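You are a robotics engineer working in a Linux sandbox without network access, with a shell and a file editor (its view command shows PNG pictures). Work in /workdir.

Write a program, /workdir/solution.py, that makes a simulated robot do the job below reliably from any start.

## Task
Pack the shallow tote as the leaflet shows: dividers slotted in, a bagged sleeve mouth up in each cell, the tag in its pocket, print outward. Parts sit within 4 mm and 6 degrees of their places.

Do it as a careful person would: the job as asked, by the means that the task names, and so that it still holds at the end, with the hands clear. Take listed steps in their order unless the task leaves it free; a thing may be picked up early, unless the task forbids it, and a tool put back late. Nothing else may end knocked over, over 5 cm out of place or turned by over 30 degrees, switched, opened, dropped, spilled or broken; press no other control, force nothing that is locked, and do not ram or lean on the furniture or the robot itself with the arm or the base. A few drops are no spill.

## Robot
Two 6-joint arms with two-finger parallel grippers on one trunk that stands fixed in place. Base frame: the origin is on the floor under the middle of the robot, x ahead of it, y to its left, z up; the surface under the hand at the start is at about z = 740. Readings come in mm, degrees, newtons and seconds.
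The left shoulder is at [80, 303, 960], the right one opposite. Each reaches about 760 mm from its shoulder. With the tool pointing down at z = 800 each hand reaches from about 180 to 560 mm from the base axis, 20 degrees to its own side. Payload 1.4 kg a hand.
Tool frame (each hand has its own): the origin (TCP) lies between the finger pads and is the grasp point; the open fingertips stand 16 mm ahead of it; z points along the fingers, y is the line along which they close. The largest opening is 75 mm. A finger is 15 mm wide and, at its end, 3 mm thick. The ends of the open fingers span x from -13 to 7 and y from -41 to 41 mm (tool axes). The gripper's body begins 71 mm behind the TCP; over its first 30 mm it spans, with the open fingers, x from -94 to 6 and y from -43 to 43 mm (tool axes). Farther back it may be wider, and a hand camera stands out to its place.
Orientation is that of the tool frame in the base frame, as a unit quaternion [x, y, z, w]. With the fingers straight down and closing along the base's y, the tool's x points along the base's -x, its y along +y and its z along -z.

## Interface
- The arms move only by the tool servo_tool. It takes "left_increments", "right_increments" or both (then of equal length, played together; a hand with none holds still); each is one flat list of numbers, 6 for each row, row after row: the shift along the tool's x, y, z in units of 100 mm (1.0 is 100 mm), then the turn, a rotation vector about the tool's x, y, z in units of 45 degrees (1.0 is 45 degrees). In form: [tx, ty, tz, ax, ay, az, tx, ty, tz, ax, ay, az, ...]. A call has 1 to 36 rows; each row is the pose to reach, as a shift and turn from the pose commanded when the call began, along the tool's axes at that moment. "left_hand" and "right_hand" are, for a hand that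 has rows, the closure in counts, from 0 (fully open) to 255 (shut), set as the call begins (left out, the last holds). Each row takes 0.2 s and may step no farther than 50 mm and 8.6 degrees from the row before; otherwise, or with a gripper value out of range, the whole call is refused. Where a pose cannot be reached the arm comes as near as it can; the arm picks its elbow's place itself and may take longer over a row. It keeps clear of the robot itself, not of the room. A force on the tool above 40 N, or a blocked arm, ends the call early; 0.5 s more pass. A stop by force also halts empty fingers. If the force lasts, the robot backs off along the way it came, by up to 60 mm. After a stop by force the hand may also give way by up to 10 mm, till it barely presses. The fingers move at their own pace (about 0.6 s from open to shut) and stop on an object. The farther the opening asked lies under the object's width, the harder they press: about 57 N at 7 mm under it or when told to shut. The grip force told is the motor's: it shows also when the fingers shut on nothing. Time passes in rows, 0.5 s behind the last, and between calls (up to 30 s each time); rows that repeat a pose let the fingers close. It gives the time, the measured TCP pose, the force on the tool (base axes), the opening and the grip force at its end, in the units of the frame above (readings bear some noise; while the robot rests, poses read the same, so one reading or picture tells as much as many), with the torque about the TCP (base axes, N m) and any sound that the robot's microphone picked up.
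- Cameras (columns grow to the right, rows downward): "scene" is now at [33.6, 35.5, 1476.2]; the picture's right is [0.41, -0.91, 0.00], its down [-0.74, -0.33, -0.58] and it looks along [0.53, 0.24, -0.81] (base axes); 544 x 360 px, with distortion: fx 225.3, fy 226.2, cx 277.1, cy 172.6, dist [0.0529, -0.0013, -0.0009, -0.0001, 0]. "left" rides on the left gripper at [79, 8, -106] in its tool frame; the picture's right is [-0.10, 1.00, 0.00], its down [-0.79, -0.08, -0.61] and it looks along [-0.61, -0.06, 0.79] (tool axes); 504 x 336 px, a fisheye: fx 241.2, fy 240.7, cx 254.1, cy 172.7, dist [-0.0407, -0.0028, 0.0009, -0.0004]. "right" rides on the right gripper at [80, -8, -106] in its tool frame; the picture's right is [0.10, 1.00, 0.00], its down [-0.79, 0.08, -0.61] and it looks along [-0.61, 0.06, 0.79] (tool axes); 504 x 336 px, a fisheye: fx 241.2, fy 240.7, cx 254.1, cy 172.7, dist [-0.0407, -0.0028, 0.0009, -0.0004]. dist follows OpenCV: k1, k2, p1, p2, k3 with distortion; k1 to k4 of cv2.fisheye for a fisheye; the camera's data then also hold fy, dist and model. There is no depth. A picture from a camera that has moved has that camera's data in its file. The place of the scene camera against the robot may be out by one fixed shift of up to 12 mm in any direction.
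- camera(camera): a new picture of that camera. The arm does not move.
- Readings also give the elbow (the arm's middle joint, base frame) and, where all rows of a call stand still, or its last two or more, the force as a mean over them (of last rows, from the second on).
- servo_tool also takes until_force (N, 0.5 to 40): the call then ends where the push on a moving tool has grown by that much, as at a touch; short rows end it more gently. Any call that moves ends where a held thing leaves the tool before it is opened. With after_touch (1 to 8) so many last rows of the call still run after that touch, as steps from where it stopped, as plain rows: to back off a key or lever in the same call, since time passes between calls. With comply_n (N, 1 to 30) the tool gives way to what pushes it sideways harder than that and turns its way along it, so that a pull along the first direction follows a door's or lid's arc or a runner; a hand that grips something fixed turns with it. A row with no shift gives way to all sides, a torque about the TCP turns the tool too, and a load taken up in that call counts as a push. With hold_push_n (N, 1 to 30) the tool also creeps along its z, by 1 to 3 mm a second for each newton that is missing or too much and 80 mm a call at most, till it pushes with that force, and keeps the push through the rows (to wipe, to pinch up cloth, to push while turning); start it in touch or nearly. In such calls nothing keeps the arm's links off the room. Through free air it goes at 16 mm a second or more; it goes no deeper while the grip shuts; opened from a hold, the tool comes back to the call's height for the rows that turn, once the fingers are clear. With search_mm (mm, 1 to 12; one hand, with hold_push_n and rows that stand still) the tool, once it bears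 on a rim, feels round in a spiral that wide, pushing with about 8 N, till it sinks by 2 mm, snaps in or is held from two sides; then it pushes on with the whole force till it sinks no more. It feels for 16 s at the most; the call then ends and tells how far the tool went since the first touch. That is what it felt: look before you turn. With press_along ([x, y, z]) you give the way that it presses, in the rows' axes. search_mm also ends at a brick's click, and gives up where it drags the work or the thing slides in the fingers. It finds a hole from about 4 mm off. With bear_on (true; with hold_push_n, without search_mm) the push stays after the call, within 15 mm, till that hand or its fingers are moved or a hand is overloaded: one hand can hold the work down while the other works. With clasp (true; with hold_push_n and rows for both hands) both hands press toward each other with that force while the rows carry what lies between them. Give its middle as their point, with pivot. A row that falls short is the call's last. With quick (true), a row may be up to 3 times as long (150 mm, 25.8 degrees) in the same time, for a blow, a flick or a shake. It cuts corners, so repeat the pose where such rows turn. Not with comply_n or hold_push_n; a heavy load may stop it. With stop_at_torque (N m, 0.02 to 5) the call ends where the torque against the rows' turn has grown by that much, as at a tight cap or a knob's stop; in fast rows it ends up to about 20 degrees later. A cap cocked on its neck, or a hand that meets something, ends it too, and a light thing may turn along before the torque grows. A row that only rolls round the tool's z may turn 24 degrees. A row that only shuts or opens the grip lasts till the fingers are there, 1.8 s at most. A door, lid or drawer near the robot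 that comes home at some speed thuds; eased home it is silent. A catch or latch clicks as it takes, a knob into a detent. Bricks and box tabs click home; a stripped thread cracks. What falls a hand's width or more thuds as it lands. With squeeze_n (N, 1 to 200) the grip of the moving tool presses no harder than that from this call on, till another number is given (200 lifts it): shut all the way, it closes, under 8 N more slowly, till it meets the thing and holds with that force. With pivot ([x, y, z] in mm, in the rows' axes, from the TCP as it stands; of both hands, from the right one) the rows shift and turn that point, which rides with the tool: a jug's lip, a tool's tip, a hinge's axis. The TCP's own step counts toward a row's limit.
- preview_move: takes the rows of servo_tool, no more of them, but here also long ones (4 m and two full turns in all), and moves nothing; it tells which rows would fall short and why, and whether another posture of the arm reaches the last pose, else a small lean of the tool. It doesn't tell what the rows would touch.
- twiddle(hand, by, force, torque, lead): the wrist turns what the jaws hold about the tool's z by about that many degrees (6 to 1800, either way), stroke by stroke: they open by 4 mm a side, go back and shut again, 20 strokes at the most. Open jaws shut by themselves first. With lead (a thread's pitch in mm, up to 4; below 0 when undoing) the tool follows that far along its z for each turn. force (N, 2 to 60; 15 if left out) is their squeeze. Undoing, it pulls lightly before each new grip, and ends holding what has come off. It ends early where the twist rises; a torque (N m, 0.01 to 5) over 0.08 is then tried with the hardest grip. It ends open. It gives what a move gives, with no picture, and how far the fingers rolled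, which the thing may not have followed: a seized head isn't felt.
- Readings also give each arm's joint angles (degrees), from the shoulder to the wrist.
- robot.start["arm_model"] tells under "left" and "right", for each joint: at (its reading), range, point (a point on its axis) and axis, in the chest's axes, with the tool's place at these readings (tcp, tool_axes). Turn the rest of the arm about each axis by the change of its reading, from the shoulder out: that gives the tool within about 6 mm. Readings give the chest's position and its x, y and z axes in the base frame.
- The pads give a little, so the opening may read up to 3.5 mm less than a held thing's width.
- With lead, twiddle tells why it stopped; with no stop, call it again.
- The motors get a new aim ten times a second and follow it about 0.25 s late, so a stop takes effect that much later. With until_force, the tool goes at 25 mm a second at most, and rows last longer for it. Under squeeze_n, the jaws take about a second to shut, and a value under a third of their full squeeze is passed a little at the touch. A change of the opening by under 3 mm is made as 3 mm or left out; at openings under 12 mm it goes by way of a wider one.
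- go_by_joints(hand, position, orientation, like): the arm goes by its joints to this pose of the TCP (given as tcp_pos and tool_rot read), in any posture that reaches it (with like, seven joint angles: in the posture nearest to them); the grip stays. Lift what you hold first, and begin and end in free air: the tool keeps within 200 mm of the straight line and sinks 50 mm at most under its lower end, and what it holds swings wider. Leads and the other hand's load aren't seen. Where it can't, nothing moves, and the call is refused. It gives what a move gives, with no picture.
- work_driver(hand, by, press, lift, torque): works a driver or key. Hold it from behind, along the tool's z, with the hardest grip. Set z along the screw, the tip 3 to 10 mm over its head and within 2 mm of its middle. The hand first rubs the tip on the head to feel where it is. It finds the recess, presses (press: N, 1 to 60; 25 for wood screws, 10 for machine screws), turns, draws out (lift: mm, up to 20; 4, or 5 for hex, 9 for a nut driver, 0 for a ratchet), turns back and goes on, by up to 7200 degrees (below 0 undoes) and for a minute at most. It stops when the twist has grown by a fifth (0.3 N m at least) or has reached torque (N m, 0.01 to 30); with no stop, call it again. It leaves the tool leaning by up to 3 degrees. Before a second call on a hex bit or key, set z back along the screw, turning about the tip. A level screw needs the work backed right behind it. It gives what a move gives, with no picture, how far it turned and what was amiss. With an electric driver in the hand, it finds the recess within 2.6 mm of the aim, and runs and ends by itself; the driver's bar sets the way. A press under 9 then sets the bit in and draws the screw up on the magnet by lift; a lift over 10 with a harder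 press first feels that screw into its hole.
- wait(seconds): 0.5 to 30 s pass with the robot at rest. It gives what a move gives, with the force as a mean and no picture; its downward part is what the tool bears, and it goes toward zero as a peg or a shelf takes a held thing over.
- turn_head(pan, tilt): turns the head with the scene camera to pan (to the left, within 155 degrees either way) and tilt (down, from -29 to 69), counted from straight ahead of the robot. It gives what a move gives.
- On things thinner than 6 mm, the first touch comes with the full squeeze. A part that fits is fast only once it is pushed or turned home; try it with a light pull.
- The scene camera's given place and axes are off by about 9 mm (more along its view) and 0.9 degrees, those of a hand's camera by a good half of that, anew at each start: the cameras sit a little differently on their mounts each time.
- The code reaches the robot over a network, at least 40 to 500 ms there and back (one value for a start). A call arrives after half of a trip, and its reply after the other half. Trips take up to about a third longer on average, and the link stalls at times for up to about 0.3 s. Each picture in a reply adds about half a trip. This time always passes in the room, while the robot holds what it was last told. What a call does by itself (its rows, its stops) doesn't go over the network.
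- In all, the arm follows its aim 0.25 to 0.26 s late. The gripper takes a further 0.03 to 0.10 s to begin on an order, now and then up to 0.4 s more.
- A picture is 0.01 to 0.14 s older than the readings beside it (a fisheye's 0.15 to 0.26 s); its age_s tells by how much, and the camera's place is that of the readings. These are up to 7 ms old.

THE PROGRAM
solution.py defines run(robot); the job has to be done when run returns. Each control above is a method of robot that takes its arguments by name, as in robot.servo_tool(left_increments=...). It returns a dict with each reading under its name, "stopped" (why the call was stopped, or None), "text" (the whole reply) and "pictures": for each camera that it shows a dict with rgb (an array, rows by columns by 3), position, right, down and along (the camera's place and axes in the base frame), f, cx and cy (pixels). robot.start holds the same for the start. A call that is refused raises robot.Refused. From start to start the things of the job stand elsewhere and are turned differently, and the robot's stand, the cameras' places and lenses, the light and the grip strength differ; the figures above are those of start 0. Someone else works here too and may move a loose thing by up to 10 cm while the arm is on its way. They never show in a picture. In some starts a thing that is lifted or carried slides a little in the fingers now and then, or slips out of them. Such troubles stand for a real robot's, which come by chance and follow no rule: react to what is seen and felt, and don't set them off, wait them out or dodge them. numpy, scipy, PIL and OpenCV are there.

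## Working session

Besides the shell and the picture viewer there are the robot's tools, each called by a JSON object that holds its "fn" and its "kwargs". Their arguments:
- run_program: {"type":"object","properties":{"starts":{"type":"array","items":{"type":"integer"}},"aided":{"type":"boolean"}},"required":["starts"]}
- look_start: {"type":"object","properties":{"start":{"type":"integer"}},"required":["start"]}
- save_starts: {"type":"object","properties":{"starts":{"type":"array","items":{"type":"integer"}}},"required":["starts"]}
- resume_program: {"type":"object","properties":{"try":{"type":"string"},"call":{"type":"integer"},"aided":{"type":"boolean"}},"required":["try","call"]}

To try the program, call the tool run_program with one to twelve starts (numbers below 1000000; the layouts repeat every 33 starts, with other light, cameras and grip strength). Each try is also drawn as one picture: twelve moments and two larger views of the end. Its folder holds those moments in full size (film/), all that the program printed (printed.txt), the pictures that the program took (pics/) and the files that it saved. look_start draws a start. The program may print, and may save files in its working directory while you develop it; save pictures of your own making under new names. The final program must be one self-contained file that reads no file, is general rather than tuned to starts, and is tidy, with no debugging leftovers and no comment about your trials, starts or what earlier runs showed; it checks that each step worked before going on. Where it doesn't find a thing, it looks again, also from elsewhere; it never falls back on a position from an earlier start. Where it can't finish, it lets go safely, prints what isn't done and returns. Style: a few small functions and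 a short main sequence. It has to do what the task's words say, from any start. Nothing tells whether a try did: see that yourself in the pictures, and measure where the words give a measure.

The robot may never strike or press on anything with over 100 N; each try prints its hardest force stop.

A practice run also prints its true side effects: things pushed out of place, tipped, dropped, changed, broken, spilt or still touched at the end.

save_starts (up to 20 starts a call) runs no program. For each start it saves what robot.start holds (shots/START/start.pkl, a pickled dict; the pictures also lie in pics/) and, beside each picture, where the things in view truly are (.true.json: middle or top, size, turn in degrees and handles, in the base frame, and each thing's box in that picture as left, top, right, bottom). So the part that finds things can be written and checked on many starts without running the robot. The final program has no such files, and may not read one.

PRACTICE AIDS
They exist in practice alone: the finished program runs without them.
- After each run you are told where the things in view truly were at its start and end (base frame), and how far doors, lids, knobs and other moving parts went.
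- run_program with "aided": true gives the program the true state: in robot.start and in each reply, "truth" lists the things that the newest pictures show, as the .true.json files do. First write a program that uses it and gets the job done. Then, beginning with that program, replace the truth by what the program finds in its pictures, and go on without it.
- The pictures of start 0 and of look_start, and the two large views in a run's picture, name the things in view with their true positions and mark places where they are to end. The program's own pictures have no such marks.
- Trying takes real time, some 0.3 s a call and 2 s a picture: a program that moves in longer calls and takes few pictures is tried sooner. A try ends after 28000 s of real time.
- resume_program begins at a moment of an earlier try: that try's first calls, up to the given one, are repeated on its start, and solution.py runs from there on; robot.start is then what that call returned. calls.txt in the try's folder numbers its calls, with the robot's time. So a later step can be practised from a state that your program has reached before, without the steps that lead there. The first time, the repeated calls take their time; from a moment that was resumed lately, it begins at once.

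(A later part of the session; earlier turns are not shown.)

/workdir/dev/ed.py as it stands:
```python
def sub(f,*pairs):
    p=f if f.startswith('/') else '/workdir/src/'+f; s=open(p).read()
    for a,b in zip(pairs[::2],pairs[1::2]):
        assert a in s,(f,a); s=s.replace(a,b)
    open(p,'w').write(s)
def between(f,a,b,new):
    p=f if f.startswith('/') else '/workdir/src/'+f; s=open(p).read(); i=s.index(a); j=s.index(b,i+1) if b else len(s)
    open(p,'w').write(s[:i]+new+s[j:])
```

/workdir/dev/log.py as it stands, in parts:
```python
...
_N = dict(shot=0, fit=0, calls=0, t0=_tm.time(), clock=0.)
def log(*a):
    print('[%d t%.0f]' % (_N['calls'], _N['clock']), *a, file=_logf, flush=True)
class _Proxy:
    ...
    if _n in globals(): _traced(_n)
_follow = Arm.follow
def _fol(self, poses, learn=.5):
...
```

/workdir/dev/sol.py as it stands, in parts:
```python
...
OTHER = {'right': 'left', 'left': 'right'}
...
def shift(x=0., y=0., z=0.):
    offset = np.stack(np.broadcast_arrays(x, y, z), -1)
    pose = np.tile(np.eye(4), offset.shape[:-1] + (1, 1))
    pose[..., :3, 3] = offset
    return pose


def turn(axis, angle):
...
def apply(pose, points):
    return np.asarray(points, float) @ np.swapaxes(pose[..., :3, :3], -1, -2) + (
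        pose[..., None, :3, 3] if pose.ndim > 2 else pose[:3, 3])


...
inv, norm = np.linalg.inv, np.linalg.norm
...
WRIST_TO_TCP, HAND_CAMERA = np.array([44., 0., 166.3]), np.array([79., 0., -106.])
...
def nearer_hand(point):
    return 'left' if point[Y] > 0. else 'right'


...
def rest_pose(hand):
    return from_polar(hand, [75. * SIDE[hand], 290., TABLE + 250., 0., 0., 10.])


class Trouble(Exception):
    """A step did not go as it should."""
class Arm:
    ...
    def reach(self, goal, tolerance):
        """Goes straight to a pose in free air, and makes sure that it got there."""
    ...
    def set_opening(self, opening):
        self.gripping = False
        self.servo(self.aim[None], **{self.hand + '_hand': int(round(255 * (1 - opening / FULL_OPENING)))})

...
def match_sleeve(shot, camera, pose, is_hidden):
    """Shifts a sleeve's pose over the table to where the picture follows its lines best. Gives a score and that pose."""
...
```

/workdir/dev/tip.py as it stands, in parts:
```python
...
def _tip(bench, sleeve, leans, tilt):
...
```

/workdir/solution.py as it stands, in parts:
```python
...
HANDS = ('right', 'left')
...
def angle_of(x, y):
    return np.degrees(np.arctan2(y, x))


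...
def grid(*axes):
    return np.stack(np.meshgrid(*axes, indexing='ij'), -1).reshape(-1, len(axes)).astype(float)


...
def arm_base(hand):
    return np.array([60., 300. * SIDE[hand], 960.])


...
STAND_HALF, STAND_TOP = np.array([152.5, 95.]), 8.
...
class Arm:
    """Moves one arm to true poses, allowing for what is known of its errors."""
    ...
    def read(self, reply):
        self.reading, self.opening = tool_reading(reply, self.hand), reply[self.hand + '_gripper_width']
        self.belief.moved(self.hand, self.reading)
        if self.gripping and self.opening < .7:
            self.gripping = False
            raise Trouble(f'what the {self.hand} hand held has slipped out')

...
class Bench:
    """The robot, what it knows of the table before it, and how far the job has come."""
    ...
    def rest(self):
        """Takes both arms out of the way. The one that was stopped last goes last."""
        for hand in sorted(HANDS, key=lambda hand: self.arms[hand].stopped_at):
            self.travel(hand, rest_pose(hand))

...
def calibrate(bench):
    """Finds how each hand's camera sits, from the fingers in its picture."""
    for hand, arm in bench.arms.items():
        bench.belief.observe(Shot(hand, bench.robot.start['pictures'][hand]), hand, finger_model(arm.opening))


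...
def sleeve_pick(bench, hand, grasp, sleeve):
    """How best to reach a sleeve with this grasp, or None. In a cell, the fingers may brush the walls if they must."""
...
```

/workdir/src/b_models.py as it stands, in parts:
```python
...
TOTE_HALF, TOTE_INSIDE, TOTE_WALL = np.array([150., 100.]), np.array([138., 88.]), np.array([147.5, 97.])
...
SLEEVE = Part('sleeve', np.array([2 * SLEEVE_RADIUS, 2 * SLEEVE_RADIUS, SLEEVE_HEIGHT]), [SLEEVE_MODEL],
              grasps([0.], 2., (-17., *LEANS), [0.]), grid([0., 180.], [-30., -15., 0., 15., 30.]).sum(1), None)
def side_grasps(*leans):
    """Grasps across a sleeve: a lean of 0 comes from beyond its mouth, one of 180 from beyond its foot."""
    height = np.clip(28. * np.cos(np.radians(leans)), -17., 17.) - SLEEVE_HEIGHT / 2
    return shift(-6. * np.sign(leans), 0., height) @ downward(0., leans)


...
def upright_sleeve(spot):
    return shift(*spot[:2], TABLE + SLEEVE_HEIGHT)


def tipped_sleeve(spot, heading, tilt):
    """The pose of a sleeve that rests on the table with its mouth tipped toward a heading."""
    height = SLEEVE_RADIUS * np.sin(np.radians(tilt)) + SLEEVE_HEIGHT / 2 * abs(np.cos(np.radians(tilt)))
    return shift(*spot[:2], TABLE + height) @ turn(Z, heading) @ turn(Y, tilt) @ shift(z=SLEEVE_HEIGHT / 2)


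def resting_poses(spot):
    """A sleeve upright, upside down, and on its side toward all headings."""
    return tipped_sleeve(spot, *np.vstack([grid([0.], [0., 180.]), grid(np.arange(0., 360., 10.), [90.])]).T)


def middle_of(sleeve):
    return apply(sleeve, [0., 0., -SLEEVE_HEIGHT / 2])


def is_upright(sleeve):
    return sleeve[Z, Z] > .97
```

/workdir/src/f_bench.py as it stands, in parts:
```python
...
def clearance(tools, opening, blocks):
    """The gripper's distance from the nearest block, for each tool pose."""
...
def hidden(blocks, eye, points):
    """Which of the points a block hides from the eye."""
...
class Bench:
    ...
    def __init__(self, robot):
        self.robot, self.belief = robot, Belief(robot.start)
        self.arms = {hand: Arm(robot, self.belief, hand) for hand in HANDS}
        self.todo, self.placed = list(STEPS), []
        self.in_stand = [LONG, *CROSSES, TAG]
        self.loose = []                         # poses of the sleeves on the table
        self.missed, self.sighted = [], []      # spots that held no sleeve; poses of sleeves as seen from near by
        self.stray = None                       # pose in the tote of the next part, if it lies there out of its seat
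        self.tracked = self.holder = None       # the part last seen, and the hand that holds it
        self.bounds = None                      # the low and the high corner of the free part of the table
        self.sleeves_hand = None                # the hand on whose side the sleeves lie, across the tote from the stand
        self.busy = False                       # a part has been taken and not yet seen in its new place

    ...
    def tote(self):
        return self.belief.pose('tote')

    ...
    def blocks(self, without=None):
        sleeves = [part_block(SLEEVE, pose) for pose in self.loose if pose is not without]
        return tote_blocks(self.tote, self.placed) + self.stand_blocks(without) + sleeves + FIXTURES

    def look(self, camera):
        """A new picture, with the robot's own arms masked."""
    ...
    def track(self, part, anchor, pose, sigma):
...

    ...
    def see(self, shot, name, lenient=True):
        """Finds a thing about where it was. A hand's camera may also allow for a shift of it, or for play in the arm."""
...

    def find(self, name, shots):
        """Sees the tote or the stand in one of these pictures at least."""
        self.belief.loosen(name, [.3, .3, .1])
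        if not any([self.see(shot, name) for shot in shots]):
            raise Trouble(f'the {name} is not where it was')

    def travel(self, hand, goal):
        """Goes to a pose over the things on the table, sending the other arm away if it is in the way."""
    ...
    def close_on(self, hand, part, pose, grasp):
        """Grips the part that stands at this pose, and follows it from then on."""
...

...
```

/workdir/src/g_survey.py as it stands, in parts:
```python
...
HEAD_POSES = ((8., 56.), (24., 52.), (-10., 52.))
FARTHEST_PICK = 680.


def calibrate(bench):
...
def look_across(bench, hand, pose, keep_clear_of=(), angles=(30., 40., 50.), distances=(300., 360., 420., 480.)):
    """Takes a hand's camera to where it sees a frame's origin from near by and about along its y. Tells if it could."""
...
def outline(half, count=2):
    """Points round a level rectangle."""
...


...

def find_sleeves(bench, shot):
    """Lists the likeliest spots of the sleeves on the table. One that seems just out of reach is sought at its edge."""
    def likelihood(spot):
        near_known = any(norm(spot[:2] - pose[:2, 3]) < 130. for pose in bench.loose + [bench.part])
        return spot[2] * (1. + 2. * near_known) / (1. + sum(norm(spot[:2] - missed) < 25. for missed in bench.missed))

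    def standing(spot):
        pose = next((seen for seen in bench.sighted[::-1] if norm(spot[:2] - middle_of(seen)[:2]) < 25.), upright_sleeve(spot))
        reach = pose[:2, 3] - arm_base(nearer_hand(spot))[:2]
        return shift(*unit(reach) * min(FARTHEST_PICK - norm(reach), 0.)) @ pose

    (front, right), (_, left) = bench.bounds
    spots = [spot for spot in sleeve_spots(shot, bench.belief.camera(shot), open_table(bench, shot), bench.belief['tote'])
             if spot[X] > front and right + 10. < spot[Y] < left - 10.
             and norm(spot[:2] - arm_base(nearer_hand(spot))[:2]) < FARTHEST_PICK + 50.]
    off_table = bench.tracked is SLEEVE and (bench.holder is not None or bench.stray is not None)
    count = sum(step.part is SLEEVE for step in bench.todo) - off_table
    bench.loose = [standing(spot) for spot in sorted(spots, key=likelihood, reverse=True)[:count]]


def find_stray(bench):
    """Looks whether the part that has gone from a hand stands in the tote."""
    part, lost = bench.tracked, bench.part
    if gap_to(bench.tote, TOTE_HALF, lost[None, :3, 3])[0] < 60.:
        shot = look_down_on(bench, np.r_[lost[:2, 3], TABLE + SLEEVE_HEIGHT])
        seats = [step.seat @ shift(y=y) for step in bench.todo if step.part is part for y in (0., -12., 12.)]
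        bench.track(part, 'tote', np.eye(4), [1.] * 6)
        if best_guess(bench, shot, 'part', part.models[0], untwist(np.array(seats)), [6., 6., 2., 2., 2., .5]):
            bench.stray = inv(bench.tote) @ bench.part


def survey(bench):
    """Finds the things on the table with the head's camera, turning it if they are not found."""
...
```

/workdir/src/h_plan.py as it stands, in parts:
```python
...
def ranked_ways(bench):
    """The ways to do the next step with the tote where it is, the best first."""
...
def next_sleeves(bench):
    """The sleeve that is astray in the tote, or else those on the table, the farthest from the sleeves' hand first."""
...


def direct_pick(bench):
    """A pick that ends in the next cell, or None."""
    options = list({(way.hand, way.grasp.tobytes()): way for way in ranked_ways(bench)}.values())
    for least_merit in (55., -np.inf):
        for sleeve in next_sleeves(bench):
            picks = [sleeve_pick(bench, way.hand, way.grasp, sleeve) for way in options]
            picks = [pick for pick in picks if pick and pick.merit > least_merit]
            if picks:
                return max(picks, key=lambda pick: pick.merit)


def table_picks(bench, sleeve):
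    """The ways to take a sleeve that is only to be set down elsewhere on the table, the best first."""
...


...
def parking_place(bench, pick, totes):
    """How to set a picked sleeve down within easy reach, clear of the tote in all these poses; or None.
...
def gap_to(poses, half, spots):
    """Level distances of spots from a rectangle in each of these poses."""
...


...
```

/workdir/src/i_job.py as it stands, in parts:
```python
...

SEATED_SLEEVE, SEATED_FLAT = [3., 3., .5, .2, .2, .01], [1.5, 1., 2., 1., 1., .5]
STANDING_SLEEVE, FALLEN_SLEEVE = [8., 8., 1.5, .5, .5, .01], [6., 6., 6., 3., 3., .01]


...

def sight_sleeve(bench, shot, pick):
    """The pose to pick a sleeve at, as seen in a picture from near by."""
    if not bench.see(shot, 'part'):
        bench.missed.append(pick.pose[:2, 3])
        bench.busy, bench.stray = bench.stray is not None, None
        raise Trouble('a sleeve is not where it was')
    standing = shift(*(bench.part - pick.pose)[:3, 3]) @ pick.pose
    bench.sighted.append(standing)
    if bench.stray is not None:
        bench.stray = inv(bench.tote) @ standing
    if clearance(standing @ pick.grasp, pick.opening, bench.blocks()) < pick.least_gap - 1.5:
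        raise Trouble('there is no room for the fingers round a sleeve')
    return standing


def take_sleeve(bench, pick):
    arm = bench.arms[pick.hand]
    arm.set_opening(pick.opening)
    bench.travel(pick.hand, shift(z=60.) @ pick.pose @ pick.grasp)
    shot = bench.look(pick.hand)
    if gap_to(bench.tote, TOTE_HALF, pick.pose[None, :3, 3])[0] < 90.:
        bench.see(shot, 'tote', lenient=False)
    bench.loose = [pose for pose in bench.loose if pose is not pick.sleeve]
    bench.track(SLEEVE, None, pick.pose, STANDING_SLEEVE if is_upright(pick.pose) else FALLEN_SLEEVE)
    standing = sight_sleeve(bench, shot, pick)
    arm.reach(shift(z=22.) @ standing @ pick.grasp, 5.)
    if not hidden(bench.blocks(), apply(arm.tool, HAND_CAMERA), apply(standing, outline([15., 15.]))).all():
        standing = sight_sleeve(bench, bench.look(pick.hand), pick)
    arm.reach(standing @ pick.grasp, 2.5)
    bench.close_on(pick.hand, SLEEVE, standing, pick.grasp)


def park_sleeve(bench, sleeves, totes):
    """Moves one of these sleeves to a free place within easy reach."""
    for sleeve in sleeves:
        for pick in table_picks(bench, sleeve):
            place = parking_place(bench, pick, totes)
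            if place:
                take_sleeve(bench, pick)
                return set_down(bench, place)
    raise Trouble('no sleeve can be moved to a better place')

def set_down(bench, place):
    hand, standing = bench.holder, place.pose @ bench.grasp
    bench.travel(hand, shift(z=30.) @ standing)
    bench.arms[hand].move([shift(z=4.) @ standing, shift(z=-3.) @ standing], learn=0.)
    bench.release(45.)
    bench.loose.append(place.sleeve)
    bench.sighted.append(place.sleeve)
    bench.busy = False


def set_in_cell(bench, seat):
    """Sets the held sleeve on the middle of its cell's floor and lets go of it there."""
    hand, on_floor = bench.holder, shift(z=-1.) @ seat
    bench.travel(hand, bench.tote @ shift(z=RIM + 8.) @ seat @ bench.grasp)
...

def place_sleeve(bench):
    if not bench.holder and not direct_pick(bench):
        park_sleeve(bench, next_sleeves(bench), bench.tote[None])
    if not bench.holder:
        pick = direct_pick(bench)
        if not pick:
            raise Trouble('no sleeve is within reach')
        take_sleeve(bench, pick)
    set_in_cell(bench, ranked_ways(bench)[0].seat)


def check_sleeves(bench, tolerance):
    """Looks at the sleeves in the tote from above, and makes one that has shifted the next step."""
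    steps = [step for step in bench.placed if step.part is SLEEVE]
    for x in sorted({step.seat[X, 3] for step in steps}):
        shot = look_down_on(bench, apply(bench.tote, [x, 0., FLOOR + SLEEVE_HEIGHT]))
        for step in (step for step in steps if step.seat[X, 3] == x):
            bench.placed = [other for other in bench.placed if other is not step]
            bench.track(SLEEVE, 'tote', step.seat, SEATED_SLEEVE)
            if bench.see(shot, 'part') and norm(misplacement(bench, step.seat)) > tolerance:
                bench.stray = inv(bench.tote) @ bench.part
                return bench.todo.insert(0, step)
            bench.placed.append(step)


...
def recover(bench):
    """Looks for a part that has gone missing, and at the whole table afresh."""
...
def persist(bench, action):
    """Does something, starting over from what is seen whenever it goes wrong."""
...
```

```bash
cd /workdir; python - <<'E'
import sys; sys.path.insert(0,'dev')
from ed import *
sub('f_bench.py',"""        self.missed, self.sighted = [], []      # spots that held no sleeve; poses of sleeves as seen from near by
""","""        self.known = []                         # the same, as they were when a sleeve was last handled
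        self.missed = []                        # spots that held no sleeve
""")
sub('f_bench.py',"""    def find(self, name, shots):""","""    def match(self, shot, sleeve):
        \"\"\"How well a picture shows a sleeve that rests like this near by, and its pose there.\"\"\"
        camera = self.belief.camera(shot)
        return match_sleeve(shot, camera, sleeve, partial(hidden, self.blocks(), camera[:3, 3]))

    def find(self, name, shots):""")
sub('g_survey.py',"""def find_sleeves(bench, shot):""","""def known_sleeve(bench, spot):
    return next((pose for pose in bench.known if norm(spot[:2] - middle_of(pose)[:2]) < 25.), None)


def find_sleeves(bench, shot):""",
"""        pose = next((seen for seen in bench.sighted[::-1] if norm(spot[:2] - middle_of(seen)[:2]) < 25.), upright_sleeve(spot))
""","""        pose = known_sleeve(bench, spot)
        pose = upright_sleeve(spot) if pose is None else pose
""",
"""def find_stray(bench):""","""def inspect(bench, sleeve):
    \"\"\"Looks at a loose sleeve from several sides, to learn whether it is there and how it rests.\"\"\"
    bench.loose = [pose for pose in bench.loose if pose is not sleeve]
    spot, views = middle_of(sleeve), []
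    hand, poses = nearer_hand(spot), resting_poses(spot)
    bench.travel(OTHER[hand], rest_pose(OTHER[hand]))
    for heading in (0., 60., 120.):
        if look_across(bench, hand, shift(*spot) @ turn(Z, heading), (), (25., 35., 45.), (225., 270., 320.)):
            shot = bench.look(hand)
            views.append([bench.match(shot, pose) for pose in poses])
    if not views:
        return bench.loose.append(sleeve)
    scores = np.mean([[score for score, _ in view] for view in views], 0)
    best = (scores + .02 * is_upright(poses)).argmax()
    if scores[best] < LEAST_MATCH:
        return bench.missed.append(spot[:2])
    bench.loose.append(np.median([view[best][1] for view in views], 0))
    bench.known.append(bench.loose[-1])


def find_stray(bench):""",
"FARTHEST_PICK = 680.\n","FARTHEST_PICK = 680.\nLEAST_MATCH = .22\n")
sub('b_models.py',"return sleeve[Z, Z] > .97","return sleeve[..., Z, Z] > .97")
sub('h_plan.py',"        for sleeve in next_sleeves(bench):\n            picks","        for sleeve in filter(is_upright, next_sleeves(bench)):\n            picks")
between('i_job.py','def sight_sleeve','def set_down','''def sight_sleeve(bench, shot, pick):
    """The pose to pick a sleeve at, as seen in a picture from near by."""
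    if is_upright(pick.pose):
        seen, standing = bench.see(shot, 'part'), shift(*(bench.part - pick.pose)[:3, 3]) @ pick.pose
    else:
        score, standing = bench.match(shot, pick.pose)
        seen = score > LEAST_MATCH
    bench.known = bench.loose + [standing] * seen
    if not seen:
        bench.missed.append(pick.pose[:2, 3])
        bench.busy, bench.stray = bench.stray is not None, None
        raise Trouble('a sleeve is not where it was')
    if bench.stray is not None:
        bench.stray = inv(bench.tote) @ standing
    if clearance(standing @ pick.grasp, pick.opening, bench.blocks()) < pick.least_gap - 1.5:
        raise Trouble('there is no room for the fingers round a sleeve')
    return standing


def take_sleeve(bench, pick):
    arm = bench.arms[pick.hand]
    arm.set_opening(pick.opening)
    bench.travel(pick.hand, shift(z=60.) @ pick.pose @ pick.grasp)
    shot = bench.look(pick.hand)
    if gap_to(bench.tote, TOTE_HALF, pick.pose[None, :3, 3])[0] < 90.:
        bench.see(shot, 'tote', lenient=False)
    bench.loose = [pose for pose in bench.loose if pose is not pick.sleeve]
    bench.track(SLEEVE, None, pick.pose, STANDING_SLEEVE)
    standing = sight_sleeve(bench, shot, pick)
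    arm.reach(shift(z=22.) @ standing @ pick.grasp, 5.)
    if not hidden(bench.blocks(), apply(arm.tool, HAND_CAMERA), apply(standing, outline([15., 15.]))).all():
        standing = sight_sleeve(bench, bench.look(pick.hand), pick)
    bench.known = list(bench.loose)
    arm.reach(standing @ pick.grasp, 2.5)
    bench.close_on(pick.hand, SLEEVE, standing, pick.grasp)


def park_sleeve(bench, sleeves, totes):
    """Moves one of these sleeves to a free place within easy reach. One that has fallen over is turned toward upright."""
    for sleeve in sleeves:
        for pick in table_picks(bench, sleeve):
            if place := parking_place(bench, pick, totes):
                take_sleeve(bench, pick)
                set_down(bench, place)
                return is_upright(sleeve) or inspect(bench, place.sleeve)
    raise Trouble('no sleeve can be moved to a better place')


''')
sub('i_job.py',"""    bench.sighted.append(place.sleeve)
""","""    bench.known += [place.sleeve] * int(is_upright(place.sleeve))
""",
"""SEATED_SLEEVE, SEATED_FLAT = [3., 3., .5, .2, .2, .01], [1.5, 1., 2., 1., 1., .5]
STANDING_SLEEVE, FALLEN_SLEEVE = [8., 8., 1.5, .5, .5, .01], [6., 6., 6., 3., 3., .01]
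""","""STANDING_SLEEVE, SEATED_SLEEVE = [8., 8., 1.5, .5, .5, .01], [3., 3., .5, .2, .2, .01]
SEATED_FLAT = [1.5, 1., 2., 1., 1., .5]
""")
between('i_job.py','def place_sleeve','def check_sleeves','''def fetch_sleeve(bench):
    """Takes a sleeve for the next cell, first moving it to a better place or standing it up if need be."""
    for _ in range(4):
        if pick := direct_pick(bench):
            return take_sleeve(bench, pick)
        park_sleeve(bench, next_sleeves(bench), bench.tote[None])
    raise Trouble('no sleeve is within reach')


def place_sleeve(bench):
    if not bench.holder:
        fetch_sleeve(bench)
    set_in_cell(bench, ranked_ways(bench)[0].seat)


''')
sub('i_job.py',"""        bench.busy = False
        survey(bench)
""","""        bench.busy = False
        survey(bench)
    for sleeve in bench.loose if bench.tracked is SLEEVE and not bench.holder else ():
        if known_sleeve(bench, middle_of(sleeve)) is None:
            inspect(bench, sleeve)
""")
E
python dev/build.py -; grep -n "sighted\|FALLEN_SLEEVE" src/*.py dev/*.py | grep -v "dev/sol\|solution_v5"
```

```text
(no output)
```

```bash
cd /workdir; python - <<'E'
import sys; sys.path.insert(0,'dev')
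from ed import *
sub('i_job.py',"""    bench.known += [place.sleeve] * int(is_upright(place.sleeve))
""","")
sub('/workdir/dev/log.py',"_follow = Arm.follow","""_match = Bench.match
def _mt(self, shot, sleeve):
    r = _match(self, shot, sleeve); _N.setdefault('m', []).append((shot, r, self.belief.camera(shot), _N.get('last'))); return r
Bench.match = _mt
_inspect = inspect
def inspect(bench, sleeve):
    _N['m'] = []; log('== inspect', middle_of(sleeve).round()); n = len(bench.loose)
    _inspect(bench, sleeve)
    S = np.array([m[1][0] for m in _N['m']]).reshape(-1, 38)
    tr = [t for m in _N['m'][::38] for t in m[3] or [] if 'sleeve' in t['name']]
    t = min(tr, key=lambda t: norm(t['centre'] - middle_of(sleeve))) if tr else dict(tilt=None, centre=None)
    for m in _N['m'][::38]:
        _N.setdefault('views', []).append(dict(picture=m[0].picture, cam=m[0].camera, clear=np.packbits(m[0].clear > .5), camera=m[2], pose=bench.loose[-1] if len(bench.loose) == n else sleeve, truth=m[3], tote=bench.tote))
    _pk.dump(_N.get('views', []), open('views.pkl', 'wb'))
    P = bench.loose[-1] if len(bench.loose) == n else None
    if len(S):
        a = S.mean(0); k = a[2:].argmax()
        msg = ('inspect', len(S), 'views: up %.2f inv %.2f lying %.2f (rev %.2f)' % (a[0], a[1], a[2 + k], a[2 + (k + 18) % 36]), '->', None if P is None else (middle_of(P).round(), round(np.degrees(np.arccos(P[2, 2])))), 'truth', t['centre'], t['tilt'])
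    else: msg = ('inspect: no views',)
    log(*msg); print('t%.0f' % _N['clock'], *msg)
_follow = Arm.follow""")
open('dev/tip.py','w').write('''def _tip(bench, sleeve, leans, tilt, far=380.):
    picks=[sleeve_pick(bench,h,g,sleeve) for h in HANDS for g in side_grasps(*leans)]
    for pick in sorted(filter(None,picks),key=lambda p:-p.merit):
        spots = grid(*map(np.arange, bench.bounds[0] + 55., bench.bounds[1] - [20., 55.], (15., 15.)))
        awkward = np.maximum(abs(norm(spots - arm_base(pick.hand)[:2], axis=1) - far) - 60., 0.)
        others = np.array([pose[:2, 3] for pose in bench.loose if pose is not pick.sleeve] + [[0., 0.]])
        free = np.minimum(norm(spots[:, None] - others, axis=-1).min(1) - 30., np.minimum(gap_to(bench.tote, TOTE_HALF, spots), gap_to(bench.belief.pose('stand'), STAND_HALF, spots)))
        merit = 8. * np.minimum(free, 60.) - 10. * awkward - .3*norm(spots - pick.pose[:2, 3], axis=1)
        for spot in spots[np.argsort(-merit)][:60]:
            for heading in angle_of(*spot - arm_base(pick.hand)[:2]) + _rng.permutation(np.arange(0., 360., 30.)):
                place=sleeve_pick(bench,pick.hand,pick.grasp,tipped_sleeve(spot,heading,tilt))
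                if place:
                    take_sleeve(bench,pick); set_down(bench,place); return place.sleeve
    raise Trouble('cannot tip')
def _spoil(bench):
    global _rng
    _rng=np.random.default_rng(int(abs(bench.belief['tote'][0])*10)); bad=[]
    for k,s in enumerate(sorted(bench.loose,key=lambda p:abs(norm(p[:2,3]-arm_base('left')[:2])-380))[:2]):
        s=next(p for p in bench.loose if norm(p-s)<30)
        s=_tip(bench,s,(51.,-39.),90.,380. if k==0 else _rng.uniform(300,520))
        if k==0:
            try: s=_tip(bench,s,(141.,-129.,130.,-140.),180.)
            except Trouble as t: print(t)
        bad.append(s); print('spoilt',middle_of(s).round(),round(np.degrees(np.arccos(s[2,2]))))
    bench.known=[p for p in bench.loose if is_upright(p)]
def _right(bench):
    for _ in range(6):
        bad=[p for p in bench.loose if not is_upright(p)]
        if not bad: return
        park_sleeve(bench,bad,bench.tote[None])
def run(robot):
    robot=_Proxy(robot); bench=Bench(robot); calibrate(bench); persist(bench,survey)
    try:
        try: _spoil(bench)
        except Trouble as t: print('spoiling:',t)
        recover(bench); persist(bench,_right)
    except Trouble as t: print('trouble',t)
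    bench.rest(); print('end',[(t['centre'],t['tilt']) for t in robot.camera(camera='scene')['truth'] if t['tilt']>3 and 'sleeve' in t['name']])
''')
E
python dev/build.py log.py tip.py; python -c "
import ast;ast.parse(open('/workdir/solution.py').read())"
```

```text
(no output)
```

{"fn": "run_program", "kwargs": {"starts": [13,1,2,3], "aided": true}}

```text
start 13: the program crashed; ended at 57 s after 21 calls; force stops 0; side effects: none; picture: runs/027_start13/film.png
truly, at the start (base frame, mm): shallow blue tote middle [513.0, -11.0, 770.0], turned 65.0 degrees; long divider middle [467.0, -247.0, 768.0], turned -1.0 degrees; cross divider middle [516.0, -296.0, 768.0], turned -1.0 degrees; cross divider middle [516.0, -344.0, 768.0], turned -1.0 degrees; cross divider middle [515.0, -392.0, 768.0], turned -1.0 degrees; green tote tag middle [351.0, -353.0, 783.0], turned -91.0 degrees; small bagged sleeve middle [396.0, 260.0, 755.0], turned 1.0 degrees; small bagged sleeve middle [433.0, 373.0, 755.0], turned 151.0 degrees; small bagged sleeve middle [310.0, 193.0, 755.0], turned -101.0 degrees; small bagged sleeve middle [323.0, 308.0, 755.0], turned -163.0 degrees; small bagged sleeve middle [658.0, 264.0, 755.0], turned 100.0 degrees; small bagged sleeve middle [479.0, 243.0, 755.0], turned -77.0 degrees; small bagged sleeve middle [572.0, 216.0, 755.0], turned 0.0 degrees; small bagged sleeve middle [633.0, 367.0, 755.0], turned 64.0 degrees; divider stand middle [464.0, -319.0, 753.0], turned -91.0 degrees
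truly, at the end (base frame, mm): shallow blue tote middle [513.0, -11.0, 770.0], turned 65.0 degrees; long divider middle [467.0, -247.0, 768.0], turned -1.0 degrees; cross divider middle [516.0, -296.0, 768.0], turned -1.0 degrees; cross divider middle [516.0, -344.0, 768.0], turned -1.0 degrees; cross divider middle [515.0, -392.0, 768.0], turned -1.0 degrees; green tote tag middle [351.0, -353.0, 783.0], turned -91.0 degrees; small bagged sleeve middle [396.0, 260.0, 755.0], turned 0.0 degrees; small bagged sleeve middle [413.0, 332.0, 755.0], turned -134.0 degrees; small bagged sleeve middle [310.0, 193.0, 755.0], turned -101.0 degrees; small bagged sleeve middle [323.0, 308.0, 755.0], turned -163.0 degrees; small bagged sleeve middle [658.0, 264.0, 755.0], turned 100.0 degrees; small bagged sleeve middle [479.0, 243.0, 755.0], turned -77.0 degrees; small bagged sleeve middle [572.0, 216.0, 755.0], turned 0.0 degrees; small bagged sleeve middle [633.0, 367.0, 755.0], turned 64.0 degrees
Traceback (most recent call last):
  File "solution.py", line 1983, in run
    try: _spoil(bench)
         ~~~~~~^^^^^^^
  File "solution.py", line 1971, in _spoil
    try: s=_tip(bench,s,(141.,-129.,130.,-140.),180.)
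           ~~~~^^^^^^^^^^^^^^^^^^^^^^^^^^^^^^^^^^^^^^
  File "solution.py", line 1962, in _tip
    take_sleeve(bench,pick); set_down(bench,place); return place.sleeve
    ~~~~~~~~~~~^^^^^^^^^^^^
  File "solution.py", line 1887, in g
    try: return f(*a, **k)
                ~^^^^^^^^^
  File "solution.py", line 1643, in take_sleeve
    standing = sight_sleeve(bench, shot, pick)
  File "solution.py", line 1622, in sight_sleeve
    bench.known = bench.loose + [standing] * seen
                                ~~~~~~~~~~~^~~~~~
TypeError: can't multiply sequence by non-int of type 'numpy.bool'

start 1: the program crashed; ended at 140 s after 51 calls; force stops 0; side effects: none; picture: runs/027_start1/film.png
truly, at the start (base frame, mm): shallow blue tote middle [337.0, 40.0, 770.0], turned -95.0 degrees; long divider middle [428.0, -224.0, 768.0], turned -10.0 degrees; cross divider middle [470.0, -280.0, 768.0], turned -10.0 degrees; cross divider middle [462.0, -327.0, 768.0], turned -10.0 degrees; cross divider middle [454.0, -375.0, 768.0], turned -10.0 degrees; green tote tag middle [297.0, -311.0, 783.0], turned -100.0 degrees; small bagged sleeve middle [583.0, 453.0, 755.0], turned 68.0 degrees; small bagged sleeve middle [407.0, 279.0, 755.0], turned -173.0 degrees; small bagged sleeve middle [477.0, 534.0, 755.0], turned -40.0 degrees; small bagged sleeve middle [574.0, 165.0, 755.0], turned 110.0 degrees; small bagged sleeve middle [307.0, 291.0, 755.0], turned 154.0 degrees; small bagged sleeve middle [276.0, 398.0, 755.0], turned 116.0 degrees; small bagged sleeve middle [572.0, 78.0, 755.0], turned 140.0 degrees; small bagged sleeve middle [575.0, 282.0, 755.0], turned -160.0 degrees; divider stand middle [414.0, -295.0, 753.0], turned -100.0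 degrees
truly, at the end (base frame, mm): shallow blue tote middle [337.0, 40.0, 770.0], turned -95.0 degrees; long divider middle [428.0, -224.0, 768.0], turned -10.0 degrees; cross divider middle [470.0, -280.0, 768.0], turned -10.0 degrees; cross divider middle [462.0, -327.0, 768.0], turned -10.0 degrees; cross divider middle [454.0, -375.0, 768.0], turned -10.0 degrees; green tote tag middle [297.0, -311.0, 783.0], turned -100.0 degrees; small bagged sleeve middle [583.0, 453.0, 755.0], turned 68.0 degrees; small bagged sleeve middle [412.0, 281.0, 764.0], turned 27.0 degrees; small bagged sleeve middle [387.0, 471.0, 764.0], turned 28.0 degrees; small bagged sleeve middle [574.0, 165.0, 755.0], turned 110.0 degrees; small bagged sleeve middle [307.0, 291.0, 755.0], turned 154.0 degrees; small bagged sleeve middle [276.0, 398.0, 755.0], turned 116.0 degrees; small bagged sleeve middle [572.0, 78.0, 755.0], turned 140.0 degrees; small bagged sleeve middle [575.0, 282.0, 755.0], turned -160.0 degrees; yellow grease tin middle [315.0, -795.0, 755.0], turned -100.0 degrees; blue bearing box middle [270.0, -890.0, 751.0], turned -84.0 degrees
cannot tip
spoilt [419 273 764] 90
spoilt [389 468 764] 90
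t115 inspect 3 views: up 0.24 inv 0.21 lying 0.43 (rev 0.37) -> (array([414, 280, 764]), 90) truth [412.0, 281.0, 764.0] 90
t132 inspect 3 views: up 0.24 inv 0.22 lying 0.43 (rev 0.39) -> (array([390, 468, 764]), 90) truth [387.0, 471.0, 764.0] 90
Traceback (most recent call last):
  File "solution.py", line 1985, in run
    recover(bench); persist(bench,_right)
                    ~~~~~~~^^^^^^^^^^^^^^
  File "solution.py", line 1788, in persist
    return action(bench)
  File "solution.py", line 1979, in _right
    park_sleeve(bench,bad,bench.tote[None])
    ~~~~~~~~~~~^^^^^^^^^^^^^^^^^^^^^^^^^^^^
  File "solution.py", line 1657, in park_sleeve
    take_sleeve(bench, pick)
    ~~~~~~~~~~~^^^^^^^^^^^^^
  File "solution.py", line 1887, in g
    try: return f(*a, **k)
                ~^^^^^^^^^
  File "solution.py", line 1643, in take_sleeve
    standing = sight_sleeve(bench, shot, pick)
  File "solution.py", line 1622, in sight_sleeve
    bench.known = bench.loose + [standing] * seen
                                ~~~~~~~~~~~^~~~~~
TypeError: can't multiply sequence by non-int of type 'numpy.bool'

start 2: the program crashed; ended at 44 s after 20 calls; force stops 0; side effects: none; picture: runs/027_start2/film.png
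truly, at the start (base frame, mm): shallow blue tote middle [509.0, 57.0, 770.0], turned -13.0 degrees; long divider middle [521.0, -133.0, 768.0], turned -6.0 degrees; cross divider middle [566.0, -186.0, 768.0], turned -6.0 degrees; cross divider middle [561.0, -234.0, 768.0], turned -6.0 degrees; cross divider middle [556.0, -281.0, 768.0], turned -6.0 degrees; green tote tag middle [396.0, -228.0, 783.0], turned -96.0 degrees; small bagged sleeve middle [425.0, 351.0, 755.0], turned -158.0 degrees; small bagged sleeve middle [614.0, 304.0, 755.0], turned -88.0 degrees; small bagged sleeve middle [442.0, 435.0, 755.0], turned 99.0 degrees; small bagged sleeve middle [488.0, 267.0, 755.0], turned 11.0 degrees; small bagged sleeve middle [476.0, 533.0, 755.0], turned 82.0 degrees; small bagged sleeve middle [668.0, 523.0, 755.0], turned 151.0 degrees; small bagged sleeve middle [702.0, 246.0, 755.0], turned 19.0 degrees; small bagged sleeve middle [566.0, 408.0, 755.0], turned -136.0 degrees; divider stand middle [511.0, -204.0, 753.0], turned -96.0 degrees
truly, at the end (base frame, mm): shallow blue tote middle [509.0, 57.0, 770.0], turned -13.0 degrees; long divider middle [521.0, -133.0, 768.0], turned -6.0 degrees; cross divider middle [566.0, -186.0, 768.0], turned -6.0 degrees; cross divider middle [561.0, -234.0, 768.0], turned -6.0 degrees; cross divider middle [556.0, -281.0, 768.0], turned -6.0 degrees; green tote tag middle [396.0, -228.0, 783.0], turned -96.0 degrees; small bagged sleeve middle [445.0, 349.0, 764.0], turned -174.0 degrees; small bagged sleeve middle [614.0, 304.0, 755.0], turned -88.0 degrees; small bagged sleeve middle [442.0, 435.0, 755.0], turned 99.0 degrees; small bagged sleeve middle [492.0, 267.0, 755.0], turned 11.0 degrees;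 small bagged sleeve middle [476.0, 533.0, 755.0], turned 82.0 degrees; small bagged sleeve middle [668.0, 523.0, 755.0], turned 151.0 degrees; small bagged sleeve middle [702.0, 246.0, 755.0], turned 19.0 degrees; small bagged sleeve middle [566.0, 408.0, 755.0], turned -136.0 degrees; divider stand middle [511.0, -204.0, 753.0], turned -96.0 degrees
Traceback (most recent call last):
  File "solution.py", line 1983, in run
    try: _spoil(bench)
         ~~~~~~^^^^^^^
  File "solution.py", line 1971, in _spoil
    try: s=_tip(bench,s,(141.,-129.,130.,-140.),180.)
           ~~~~^^^^^^^^^^^^^^^^^^^^^^^^^^^^^^^^^^^^^^
  File "solution.py", line 1962, in _tip
    take_sleeve(bench,pick); set_down(bench,place); return place.sleeve
    ~~~~~~~~~~~^^^^^^^^^^^^
  File "solution.py", line 1887, in g
    try: return f(*a, **k)
                ~^^^^^^^^^
  File "solution.py", line 1643, in take_sleeve
    standing = sight_sleeve(bench, shot, pick)
  File "solution.py", line 1622, in sight_sleeve
    bench.known = bench.loose + [standing] * seen
                                ~~~~~~~~~~~^~~~~~
TypeError: can't multiply sequence by non-int of type 'numpy.bool'

start 3: the program crashed; ended at 51 s after 21 calls; force stops 0; side effects: none; picture: runs/027_start3/film.png
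truly, at the start (base frame, mm): shallow blue tote middle [448.0, 141.0, 770.0], turned -91.0 degrees; long divider middle [456.0, -104.0, 768.0], turned 5.0 degrees; cross divider middle [510.0, -148.0, 768.0], turned 5.0 degrees; cross divider middle [514.0, -196.0, 768.0], turned 5.0 degrees; cross divider middle [518.0, -243.0, 768.0], turned 5.0 degrees; green tote tag middle [350.0, -220.0, 783.0], turned -85.0 degrees; small bagged sleeve middle [300.0, 192.0, 755.0], turned -87.0 degrees; small bagged sleeve middle [321.0, 597.0, 755.0], turned 175.0 degrees; small bagged sleeve middle [367.0, 403.0, 755.0], turned 161.0 degrees; small bagged sleeve middle [453.0, 343.0, 755.0], turned 54.0 degrees; small bagged sleeve middle [483.0, 672.0, 755.0], turned -98.0 degrees; small bagged sleeve middle [259.0, 400.0, 755.0], turned -26.0 degrees; small bagged sleeve middle [608.0, 71.0, 755.0], turned 141.0 degrees; small bagged sleeve middle [524.0, 424.0, 755.0], turned -177.0 degrees; yellow grease tin middle [365.0, -695.0, 755.0], turned -100.0 degrees; divider stand middle [460.0, -176.0, 753.0], turned -85.0 degrees
truly, at the end (base frame, mm): shallow blue tote middle [448.0, 141.0, 770.0], turned -91.0 degrees; long divider middle [456.0, -104.0, 768.0], turned 5.0 degrees; cross divider middle [510.0, -148.0, 768.0], turned 5.0 degrees; cross divider middle [514.0, -196.0, 768.0], turned 5.0 degrees; cross divider middle [518.0, -243.0, 768.0], turned 5.0 degrees; green tote tag middle [350.0, -220.0, 783.0], turned -85.0 degrees; small bagged sleeve middle [300.0, 192.0, 755.0], turned -87.0 degrees; small bagged sleeve middle [319.0, 589.0, 764.0], turned -131.0 degrees; small bagged sleeve middle [367.0, 403.0, 755.0], turned 161.0 degrees; small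 bagged sleeve middle [453.0, 343.0, 755.0], turned 54.0 degrees; small bagged sleeve middle [483.0, 672.0, 755.0], turned -98.0 degrees; small bagged sleeve middle [259.0, 400.0, 755.0], turned -26.0 degrees; small bagged sleeve middle [608.0, 71.0, 755.0], turned 141.0 degrees; small bagged sleeve middle [524.0, 424.0, 755.0], turned -177.0 degrees; yellow grease tin middle [365.0, -695.0, 755.0], turned -100.0 degrees; blue bearing box middle [320.0, -790.0, 751.0], turned -84.0 degrees
Traceback (most recent call last):
  File "solution.py", line 1983, in run
    try: _spoil(bench)
         ~~~~~~^^^^^^^
  File "solution.py", line 1971, in _spoil
    try: s=_tip(bench,s,(141.,-129.,130.,-140.),180.)
           ~~~~^^^^^^^^^^^^^^^^^^^^^^^^^^^^^^^^^^^^^^
  File "solution.py", line 1962, in _tip
    take_sleeve(bench,pick); set_down(bench,place); return place.sleeve
    ~~~~~~~~~~~^^^^^^^^^^^^
  File "solution.py", line 1887, in g
    try: return f(*a, **k)
                ~^^^^^^^^^
  File "solution.py", line 1643, in take_sleeve
    standing = sight_sleeve(bench, shot, pick)
  File "solution.py", line 1622, in sight_sleeve
    bench.known = bench.loose + [standing] * seen
                                ~~~~~~~~~~~^~~~~~
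TypeError: can't multiply sequence by non-int of type 'numpy.bool'
```

```bash
cd /workdir; wc -l src/*; grep -n "seen" src/*.py | head -40
```

```text
  156 src/a_geo.py
  236 src/b_models.py
  251 src/c_vision.py
  141 src/d_arm.py
  116 src/e_find.py
  211 src/f_bench.py
  188 src/g_survey.py
  200 src/h_plan.py
  321 src/i_job.py
 1820 total
src/b_models.py:151:    """The green strip on the face of the tag that is turned to the eye, unless it is seen edge on."""
src/c_vision.py:110:        seen = sample(shot.clear, pixels) > .99 if len(edges) else np.zeros(0, bool)
src/c_vision.py:111:        if seen.sum() < 10:
src/c_vision.py:113:        points, pixels, normals = edges[seen, :3], pixels[seen], normals[seen]
src/c_vision.py:139:    lengthwise = abs(edges[seen, 3]) > .7
src/c_vision.py:211:        def seen(state):
src/c_vision.py:213:        pose = seen(self.mean)
src/c_vision.py:214:        return pose, slope(lambda states: untwist(inv(pose) @ seen(states)), self.mean)[1]
src/e_find.py:46:def table_edge(shot, camera, axis, side, inner, span, unseen):
src/e_find.py:56:    return along[(line * (abs(outward - outward[strong].min() - 8.) < 12.)).argmax()] if strong.any() else unseen
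src/f_bench.py:96:        self.tracked = self.holder = None       # the part last seen, and the hand that holds it
src/f_bench.py:99:        self.busy = False                       # a part has been taken and not yet seen in its new place
src/f_bench.py:160:        seen = observe(TOTE_MODEL if name == 'tote' else stand_model(self.in_stand), doubts=doubts)
src/f_bench.py:161:        if seen and name == 'tote' and shot.camera in HANDS:
src/f_bench.py:163:        return seen
src/g_survey.py:89:        raise Trouble("the tote's pocket was not seen")
src/h_plan.py:65:        unseen = hidden(blocks, sleeve[:3, 3], apply(shift(z=40.) @ tools, [HAND_CAMERA])[:, 0])
src/h_plan.py:66:        merit = np.minimum(reach, 40.) + 3. * np.minimum(gap, 15.) - .1 * roll - 25. * unseen + opening - 70. - 100. * abs(tools[:, Z, Y])
src/i_job.py:38:        raise Trouble(f'the {part.name} is not seen in its seat')
src/i_job.py:117:    """The pose to pick a sleeve at, as seen in a picture from near by."""
src/i_job.py:119:        seen, standing = bench.see(shot, 'part'), shift(*(bench.part - pick.pose)[:3, 3]) @ pick.pose
src/i_job.py:122:        seen = score > LEAST_MATCH
src/i_job.py:123:    bench.known = bench.loose + [standing] * seen
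src/i_job.py:124:    if not seen:
src/i_job.py:282:    """Does something, starting over from what is seen whenever it goes wrong."""
```

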